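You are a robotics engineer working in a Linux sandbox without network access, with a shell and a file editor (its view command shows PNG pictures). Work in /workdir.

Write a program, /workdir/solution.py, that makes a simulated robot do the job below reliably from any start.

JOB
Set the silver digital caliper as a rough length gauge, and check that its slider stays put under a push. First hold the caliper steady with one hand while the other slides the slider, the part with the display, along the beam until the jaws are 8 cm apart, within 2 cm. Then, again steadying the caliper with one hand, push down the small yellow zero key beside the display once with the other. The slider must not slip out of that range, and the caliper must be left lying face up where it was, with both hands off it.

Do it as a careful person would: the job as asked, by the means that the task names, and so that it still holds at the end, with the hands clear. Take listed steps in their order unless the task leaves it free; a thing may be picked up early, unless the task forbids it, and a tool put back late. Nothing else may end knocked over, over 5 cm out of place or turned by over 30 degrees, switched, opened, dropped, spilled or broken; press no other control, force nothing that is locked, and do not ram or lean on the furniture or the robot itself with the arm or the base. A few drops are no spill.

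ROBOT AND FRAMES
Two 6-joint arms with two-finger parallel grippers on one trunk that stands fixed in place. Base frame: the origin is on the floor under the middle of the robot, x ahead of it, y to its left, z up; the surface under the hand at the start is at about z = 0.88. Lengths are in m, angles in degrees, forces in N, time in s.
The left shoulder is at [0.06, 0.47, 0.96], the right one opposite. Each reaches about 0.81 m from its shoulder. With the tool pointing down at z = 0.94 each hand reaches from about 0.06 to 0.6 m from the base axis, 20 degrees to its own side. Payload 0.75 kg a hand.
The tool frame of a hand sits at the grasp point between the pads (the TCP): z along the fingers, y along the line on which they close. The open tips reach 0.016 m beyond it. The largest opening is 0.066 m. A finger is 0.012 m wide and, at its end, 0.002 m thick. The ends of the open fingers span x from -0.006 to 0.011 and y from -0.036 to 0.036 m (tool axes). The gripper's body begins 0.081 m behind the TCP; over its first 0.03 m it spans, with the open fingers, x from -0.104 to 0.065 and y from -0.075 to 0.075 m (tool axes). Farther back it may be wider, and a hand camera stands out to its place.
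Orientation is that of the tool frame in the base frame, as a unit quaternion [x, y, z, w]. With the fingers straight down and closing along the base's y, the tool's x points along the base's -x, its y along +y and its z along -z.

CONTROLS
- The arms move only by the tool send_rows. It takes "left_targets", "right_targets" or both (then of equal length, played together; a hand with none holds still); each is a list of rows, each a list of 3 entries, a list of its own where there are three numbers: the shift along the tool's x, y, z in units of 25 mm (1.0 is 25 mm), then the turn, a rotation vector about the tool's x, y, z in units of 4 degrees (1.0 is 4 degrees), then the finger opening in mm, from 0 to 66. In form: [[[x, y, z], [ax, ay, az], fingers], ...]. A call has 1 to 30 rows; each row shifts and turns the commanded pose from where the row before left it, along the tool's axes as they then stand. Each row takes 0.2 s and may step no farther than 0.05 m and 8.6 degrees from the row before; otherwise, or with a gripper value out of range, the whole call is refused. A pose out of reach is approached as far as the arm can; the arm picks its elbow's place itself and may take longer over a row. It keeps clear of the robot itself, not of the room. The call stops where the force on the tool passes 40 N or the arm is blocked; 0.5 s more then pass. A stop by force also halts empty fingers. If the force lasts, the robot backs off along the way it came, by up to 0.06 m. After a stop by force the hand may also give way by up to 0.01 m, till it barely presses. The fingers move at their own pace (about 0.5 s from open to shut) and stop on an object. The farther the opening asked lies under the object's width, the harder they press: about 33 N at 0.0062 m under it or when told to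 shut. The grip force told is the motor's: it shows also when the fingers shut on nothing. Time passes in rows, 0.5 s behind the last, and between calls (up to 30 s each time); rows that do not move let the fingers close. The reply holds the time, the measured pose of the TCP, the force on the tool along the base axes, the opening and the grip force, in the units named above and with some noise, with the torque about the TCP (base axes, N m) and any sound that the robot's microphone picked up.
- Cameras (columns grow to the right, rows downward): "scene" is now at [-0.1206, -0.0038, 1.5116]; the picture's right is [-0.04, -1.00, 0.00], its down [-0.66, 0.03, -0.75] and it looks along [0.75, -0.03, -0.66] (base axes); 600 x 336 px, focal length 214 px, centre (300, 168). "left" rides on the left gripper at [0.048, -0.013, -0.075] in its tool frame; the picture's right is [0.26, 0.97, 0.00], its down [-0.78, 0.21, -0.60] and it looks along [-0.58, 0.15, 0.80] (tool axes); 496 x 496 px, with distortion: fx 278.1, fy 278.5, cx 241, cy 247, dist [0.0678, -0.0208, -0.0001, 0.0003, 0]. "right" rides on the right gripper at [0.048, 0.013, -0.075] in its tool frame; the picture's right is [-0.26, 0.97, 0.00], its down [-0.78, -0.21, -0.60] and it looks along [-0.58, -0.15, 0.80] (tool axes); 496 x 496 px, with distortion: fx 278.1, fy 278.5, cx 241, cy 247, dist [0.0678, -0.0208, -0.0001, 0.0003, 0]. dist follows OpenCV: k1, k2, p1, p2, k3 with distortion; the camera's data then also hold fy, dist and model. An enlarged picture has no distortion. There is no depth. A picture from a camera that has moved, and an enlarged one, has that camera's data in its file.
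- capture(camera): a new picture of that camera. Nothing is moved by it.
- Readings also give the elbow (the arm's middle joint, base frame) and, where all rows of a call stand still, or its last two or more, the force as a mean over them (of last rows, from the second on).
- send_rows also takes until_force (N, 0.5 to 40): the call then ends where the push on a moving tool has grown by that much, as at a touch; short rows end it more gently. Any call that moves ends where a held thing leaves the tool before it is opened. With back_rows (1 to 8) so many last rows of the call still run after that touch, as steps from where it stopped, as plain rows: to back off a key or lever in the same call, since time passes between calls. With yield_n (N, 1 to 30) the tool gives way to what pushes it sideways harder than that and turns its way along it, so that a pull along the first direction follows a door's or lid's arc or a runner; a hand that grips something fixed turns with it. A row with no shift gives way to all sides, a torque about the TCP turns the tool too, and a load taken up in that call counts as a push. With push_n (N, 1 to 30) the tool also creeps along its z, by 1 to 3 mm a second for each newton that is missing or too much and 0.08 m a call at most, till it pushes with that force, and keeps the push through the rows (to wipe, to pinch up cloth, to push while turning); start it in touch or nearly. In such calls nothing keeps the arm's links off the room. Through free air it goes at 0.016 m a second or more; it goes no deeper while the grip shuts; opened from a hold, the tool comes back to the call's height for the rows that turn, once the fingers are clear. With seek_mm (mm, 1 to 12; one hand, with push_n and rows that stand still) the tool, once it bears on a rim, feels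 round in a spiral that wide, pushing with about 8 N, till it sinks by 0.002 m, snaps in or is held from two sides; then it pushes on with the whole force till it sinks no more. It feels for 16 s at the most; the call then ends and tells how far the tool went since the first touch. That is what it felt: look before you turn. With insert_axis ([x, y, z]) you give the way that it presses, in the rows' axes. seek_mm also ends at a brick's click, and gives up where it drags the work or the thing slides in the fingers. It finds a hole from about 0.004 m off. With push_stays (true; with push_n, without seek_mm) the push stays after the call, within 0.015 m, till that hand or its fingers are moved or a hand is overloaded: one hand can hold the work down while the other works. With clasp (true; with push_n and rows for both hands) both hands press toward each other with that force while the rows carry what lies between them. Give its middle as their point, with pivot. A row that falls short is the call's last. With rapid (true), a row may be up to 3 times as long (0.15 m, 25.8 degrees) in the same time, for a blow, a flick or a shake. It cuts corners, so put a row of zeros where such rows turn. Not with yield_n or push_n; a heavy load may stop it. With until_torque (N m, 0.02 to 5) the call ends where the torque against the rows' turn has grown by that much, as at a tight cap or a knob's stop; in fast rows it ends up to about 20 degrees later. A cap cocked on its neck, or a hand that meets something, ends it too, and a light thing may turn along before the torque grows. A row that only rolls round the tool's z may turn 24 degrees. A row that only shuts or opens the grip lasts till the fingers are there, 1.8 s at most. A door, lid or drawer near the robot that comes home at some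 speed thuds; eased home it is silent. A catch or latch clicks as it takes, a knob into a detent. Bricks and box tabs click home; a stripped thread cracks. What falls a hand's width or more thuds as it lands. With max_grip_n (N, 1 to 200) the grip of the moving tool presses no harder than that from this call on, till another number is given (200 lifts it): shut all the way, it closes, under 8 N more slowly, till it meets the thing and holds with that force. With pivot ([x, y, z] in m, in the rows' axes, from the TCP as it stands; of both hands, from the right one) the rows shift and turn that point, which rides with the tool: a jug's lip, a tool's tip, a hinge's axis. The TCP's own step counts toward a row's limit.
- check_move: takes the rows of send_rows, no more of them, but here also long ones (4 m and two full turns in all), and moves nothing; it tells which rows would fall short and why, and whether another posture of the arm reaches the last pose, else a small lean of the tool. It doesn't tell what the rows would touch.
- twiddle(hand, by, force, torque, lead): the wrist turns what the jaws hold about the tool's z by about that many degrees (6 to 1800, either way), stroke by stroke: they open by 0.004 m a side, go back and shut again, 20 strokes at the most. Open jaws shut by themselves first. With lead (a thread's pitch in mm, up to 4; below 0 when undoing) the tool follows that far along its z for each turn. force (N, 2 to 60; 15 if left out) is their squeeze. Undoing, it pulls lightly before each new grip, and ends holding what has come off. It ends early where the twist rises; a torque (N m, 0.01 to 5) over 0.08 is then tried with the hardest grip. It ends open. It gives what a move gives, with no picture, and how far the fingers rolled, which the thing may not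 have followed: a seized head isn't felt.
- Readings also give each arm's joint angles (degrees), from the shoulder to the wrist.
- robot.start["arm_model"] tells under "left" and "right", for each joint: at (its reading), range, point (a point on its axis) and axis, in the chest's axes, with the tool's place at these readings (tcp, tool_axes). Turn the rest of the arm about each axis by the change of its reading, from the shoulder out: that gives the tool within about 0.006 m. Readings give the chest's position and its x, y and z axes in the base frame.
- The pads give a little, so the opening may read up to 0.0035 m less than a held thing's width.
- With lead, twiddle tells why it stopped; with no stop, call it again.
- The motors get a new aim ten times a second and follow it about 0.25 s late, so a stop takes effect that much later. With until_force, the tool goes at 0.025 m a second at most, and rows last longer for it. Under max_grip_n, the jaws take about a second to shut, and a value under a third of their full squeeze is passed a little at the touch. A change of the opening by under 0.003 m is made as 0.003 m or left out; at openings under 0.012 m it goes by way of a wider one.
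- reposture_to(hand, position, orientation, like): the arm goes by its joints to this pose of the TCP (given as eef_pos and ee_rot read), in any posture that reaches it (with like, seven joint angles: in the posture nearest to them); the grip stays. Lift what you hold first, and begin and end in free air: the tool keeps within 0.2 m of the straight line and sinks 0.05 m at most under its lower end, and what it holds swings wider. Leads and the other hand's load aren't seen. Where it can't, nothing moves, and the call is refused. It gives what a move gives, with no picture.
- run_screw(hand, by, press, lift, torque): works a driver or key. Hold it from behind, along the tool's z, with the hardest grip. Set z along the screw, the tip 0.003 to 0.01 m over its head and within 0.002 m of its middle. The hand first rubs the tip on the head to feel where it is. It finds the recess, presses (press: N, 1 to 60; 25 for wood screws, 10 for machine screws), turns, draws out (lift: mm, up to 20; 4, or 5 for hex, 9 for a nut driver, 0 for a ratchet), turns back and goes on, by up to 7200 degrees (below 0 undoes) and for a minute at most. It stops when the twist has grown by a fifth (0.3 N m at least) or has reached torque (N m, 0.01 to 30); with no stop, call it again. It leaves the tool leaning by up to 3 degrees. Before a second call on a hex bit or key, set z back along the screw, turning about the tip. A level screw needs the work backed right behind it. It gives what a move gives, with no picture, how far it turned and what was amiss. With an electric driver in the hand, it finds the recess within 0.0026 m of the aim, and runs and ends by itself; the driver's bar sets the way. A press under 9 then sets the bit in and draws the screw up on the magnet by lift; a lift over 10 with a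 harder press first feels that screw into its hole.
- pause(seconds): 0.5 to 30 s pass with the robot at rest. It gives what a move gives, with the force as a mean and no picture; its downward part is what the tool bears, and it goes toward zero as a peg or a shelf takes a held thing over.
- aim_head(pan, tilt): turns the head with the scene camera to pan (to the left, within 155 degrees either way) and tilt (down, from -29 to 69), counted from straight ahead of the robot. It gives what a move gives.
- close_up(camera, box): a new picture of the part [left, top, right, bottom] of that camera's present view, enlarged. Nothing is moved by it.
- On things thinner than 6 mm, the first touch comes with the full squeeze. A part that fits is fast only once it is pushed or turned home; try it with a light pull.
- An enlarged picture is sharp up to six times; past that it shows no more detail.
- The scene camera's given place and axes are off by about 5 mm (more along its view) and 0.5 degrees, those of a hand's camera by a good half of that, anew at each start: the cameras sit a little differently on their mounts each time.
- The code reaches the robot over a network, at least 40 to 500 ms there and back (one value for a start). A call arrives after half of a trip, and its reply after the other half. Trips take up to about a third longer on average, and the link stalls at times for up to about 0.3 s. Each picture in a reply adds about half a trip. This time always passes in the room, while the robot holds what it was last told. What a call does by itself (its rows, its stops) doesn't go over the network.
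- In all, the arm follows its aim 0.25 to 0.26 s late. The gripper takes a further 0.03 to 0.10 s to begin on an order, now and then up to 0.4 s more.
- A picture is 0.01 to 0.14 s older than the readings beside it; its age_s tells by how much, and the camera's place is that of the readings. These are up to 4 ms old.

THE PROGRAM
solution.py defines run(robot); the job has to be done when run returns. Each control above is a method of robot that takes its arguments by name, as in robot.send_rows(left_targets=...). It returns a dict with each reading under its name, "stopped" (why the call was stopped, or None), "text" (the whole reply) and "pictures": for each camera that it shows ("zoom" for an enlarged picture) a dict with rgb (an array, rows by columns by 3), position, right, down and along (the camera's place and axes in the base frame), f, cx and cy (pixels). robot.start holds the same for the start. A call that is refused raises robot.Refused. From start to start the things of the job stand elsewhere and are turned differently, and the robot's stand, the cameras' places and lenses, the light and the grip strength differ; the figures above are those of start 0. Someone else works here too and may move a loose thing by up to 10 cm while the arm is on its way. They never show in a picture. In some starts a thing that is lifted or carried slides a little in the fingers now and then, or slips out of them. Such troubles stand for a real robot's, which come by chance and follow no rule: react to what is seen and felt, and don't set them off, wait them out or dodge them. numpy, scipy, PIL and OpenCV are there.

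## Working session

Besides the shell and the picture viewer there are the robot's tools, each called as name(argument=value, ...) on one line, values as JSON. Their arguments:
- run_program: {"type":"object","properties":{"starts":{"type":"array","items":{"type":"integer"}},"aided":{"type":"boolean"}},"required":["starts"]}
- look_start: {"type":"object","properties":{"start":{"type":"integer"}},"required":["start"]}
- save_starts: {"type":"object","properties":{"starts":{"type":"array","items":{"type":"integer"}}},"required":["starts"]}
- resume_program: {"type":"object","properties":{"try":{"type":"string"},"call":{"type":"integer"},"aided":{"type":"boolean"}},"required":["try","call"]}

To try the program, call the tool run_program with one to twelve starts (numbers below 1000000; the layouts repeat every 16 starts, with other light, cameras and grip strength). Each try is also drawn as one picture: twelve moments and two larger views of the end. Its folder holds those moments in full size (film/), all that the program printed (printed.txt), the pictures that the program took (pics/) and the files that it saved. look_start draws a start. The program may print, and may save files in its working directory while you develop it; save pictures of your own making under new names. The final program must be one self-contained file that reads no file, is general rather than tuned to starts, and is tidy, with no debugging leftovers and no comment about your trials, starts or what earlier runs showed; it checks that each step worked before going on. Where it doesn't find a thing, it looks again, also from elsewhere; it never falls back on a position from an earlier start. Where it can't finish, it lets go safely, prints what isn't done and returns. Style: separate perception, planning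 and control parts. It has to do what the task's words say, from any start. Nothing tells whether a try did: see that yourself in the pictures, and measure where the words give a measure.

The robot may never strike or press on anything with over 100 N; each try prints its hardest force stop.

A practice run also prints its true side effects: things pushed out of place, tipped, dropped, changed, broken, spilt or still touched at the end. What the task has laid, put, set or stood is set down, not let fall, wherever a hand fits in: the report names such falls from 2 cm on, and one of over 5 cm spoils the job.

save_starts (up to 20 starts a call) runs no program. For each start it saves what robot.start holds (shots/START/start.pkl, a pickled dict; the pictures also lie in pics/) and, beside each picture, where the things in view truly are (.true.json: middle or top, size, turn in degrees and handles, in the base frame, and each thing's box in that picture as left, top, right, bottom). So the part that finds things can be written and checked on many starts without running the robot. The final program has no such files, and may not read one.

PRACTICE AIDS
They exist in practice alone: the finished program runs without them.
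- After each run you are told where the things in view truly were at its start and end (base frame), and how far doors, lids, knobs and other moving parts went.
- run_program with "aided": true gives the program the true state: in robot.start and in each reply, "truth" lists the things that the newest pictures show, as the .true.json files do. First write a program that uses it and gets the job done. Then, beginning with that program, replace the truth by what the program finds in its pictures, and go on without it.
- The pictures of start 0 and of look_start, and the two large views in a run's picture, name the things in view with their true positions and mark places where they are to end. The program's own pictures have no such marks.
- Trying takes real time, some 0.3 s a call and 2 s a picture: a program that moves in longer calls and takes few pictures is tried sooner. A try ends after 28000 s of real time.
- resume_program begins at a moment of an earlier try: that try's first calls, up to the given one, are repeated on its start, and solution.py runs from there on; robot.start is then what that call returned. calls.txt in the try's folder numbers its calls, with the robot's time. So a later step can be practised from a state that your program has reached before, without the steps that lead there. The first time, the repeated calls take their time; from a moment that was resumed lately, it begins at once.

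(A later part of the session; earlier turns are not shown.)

View /workdir/runs/035_start48004/film.png

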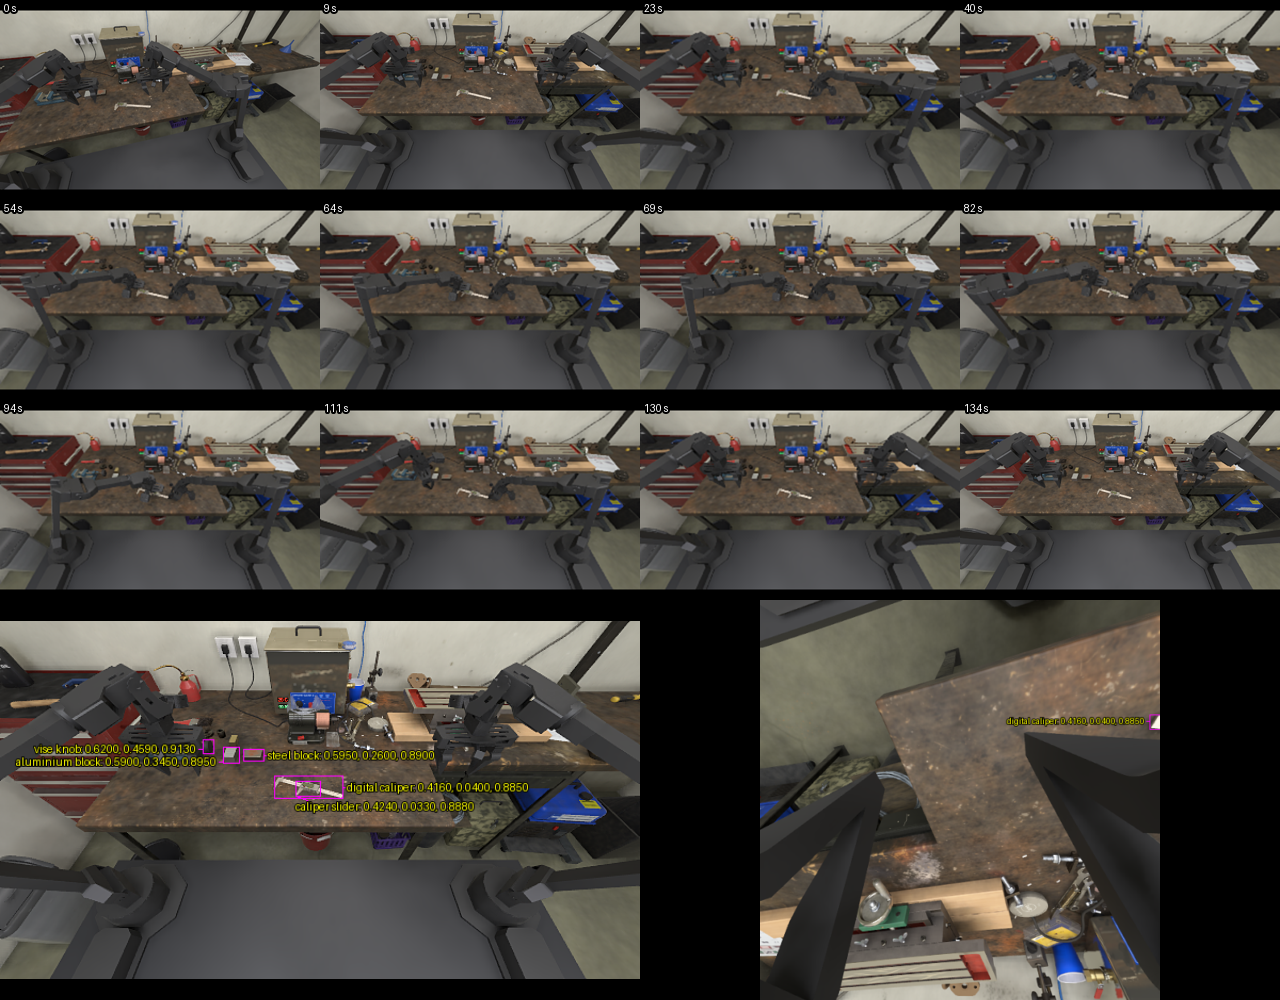

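View /workdir/runs/036_start48015/film.png

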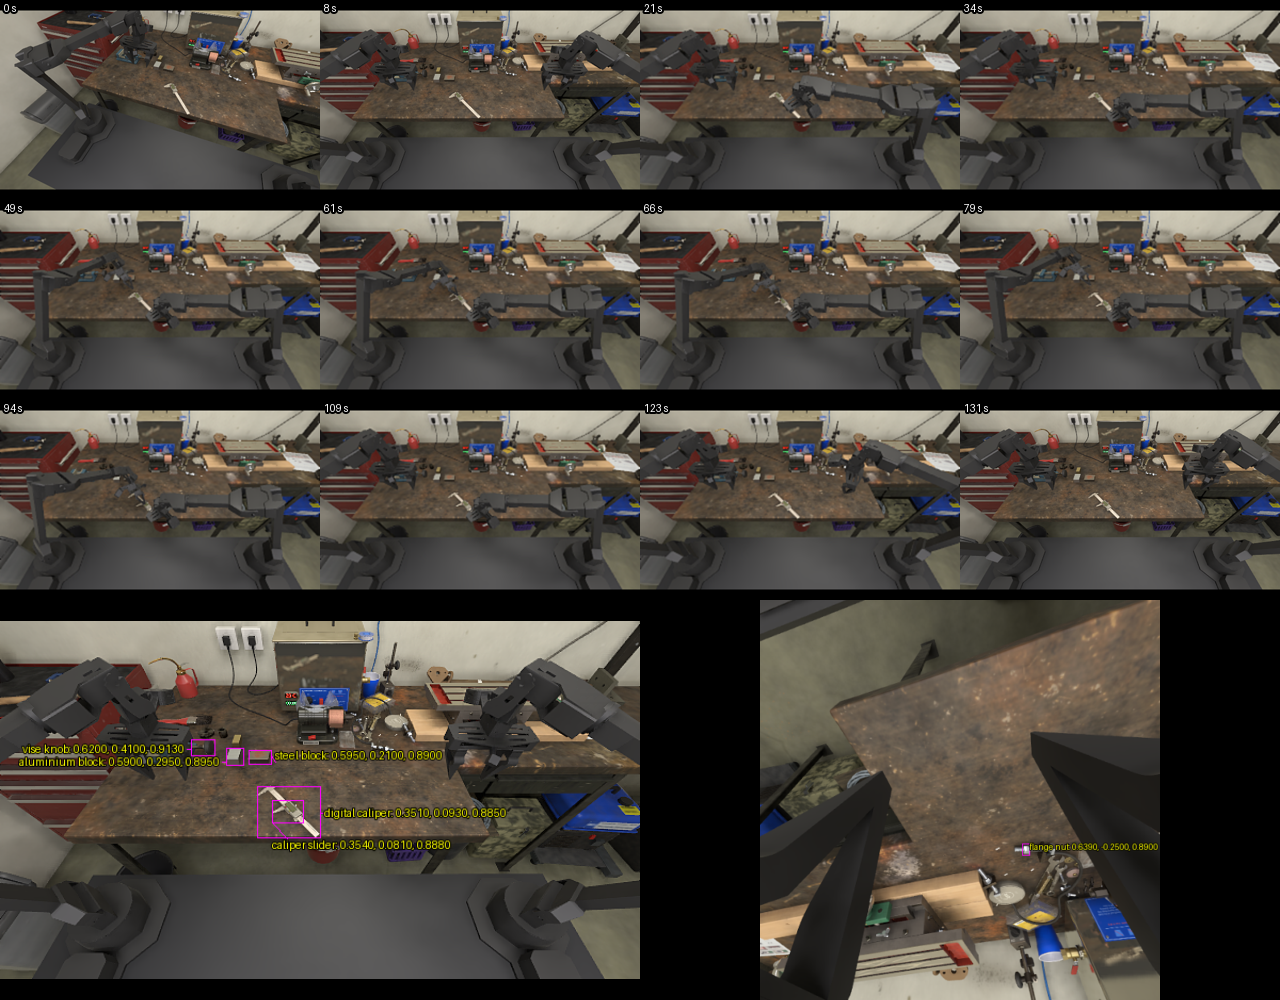

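```bash
cd /workdir && md5sum solution.py runs/035_start48000/solution.py runs/036_start48015/solution.py; cat runs/03[56]_*/printed.txt | sed 's/[0-9]* mm/N mm/' | sort | uniq -c; grep -nE "truth|open\(|pickle|imwrite|imread|np\.(load|save)" solution.py; tail -n 32 solution.py; cp -r src src_bak9
```

```text
53347c029cf831bae3fba789b66a50cb  solution.py
53347c029cf831bae3fba789b66a50cb  runs/035_start48000/solution.py
53347c029cf831bae3fba789b66a50cb  runs/036_start48015/solution.py
     16 Done: the zero key has clicked once, and the gap stays N mm.
            except JobError as error:
                if not isinstance(error, CaliperMoved):
                    self.failures.append(suspect)
                raise
            self.let_go()
            self.find_caliper()
        self.check_gap()

    def finish(self):
        """After a step that has not worked, let go and take up what is left in another way."""
        for _ in range(ATTEMPTS):
            try:
                self.attempt()
                return True
            except JobError as error:
                print(f"Letting go, because {error}.")
                self.let_go()
        return False

    def report(self, finished):
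        if finished and self.body.clicks == 1:
            return f"Done: the zero key has clicked once, and the gap stays {self.caliper.gap / MM:.0f} mm."
        if finished:
            return f"Not as asked: the gap is set, but there were {self.body.clicks} clicks instead of one."
        if self.key_pressed:
            return "Not done: the check of the gap after the press."
        return f"Not done: {'' if self.gap_is_set else 'setting the gap and '}pressing the zero key."


def run(robot):
    job = Job(robot)
    print(job.report(job.finish()))
```

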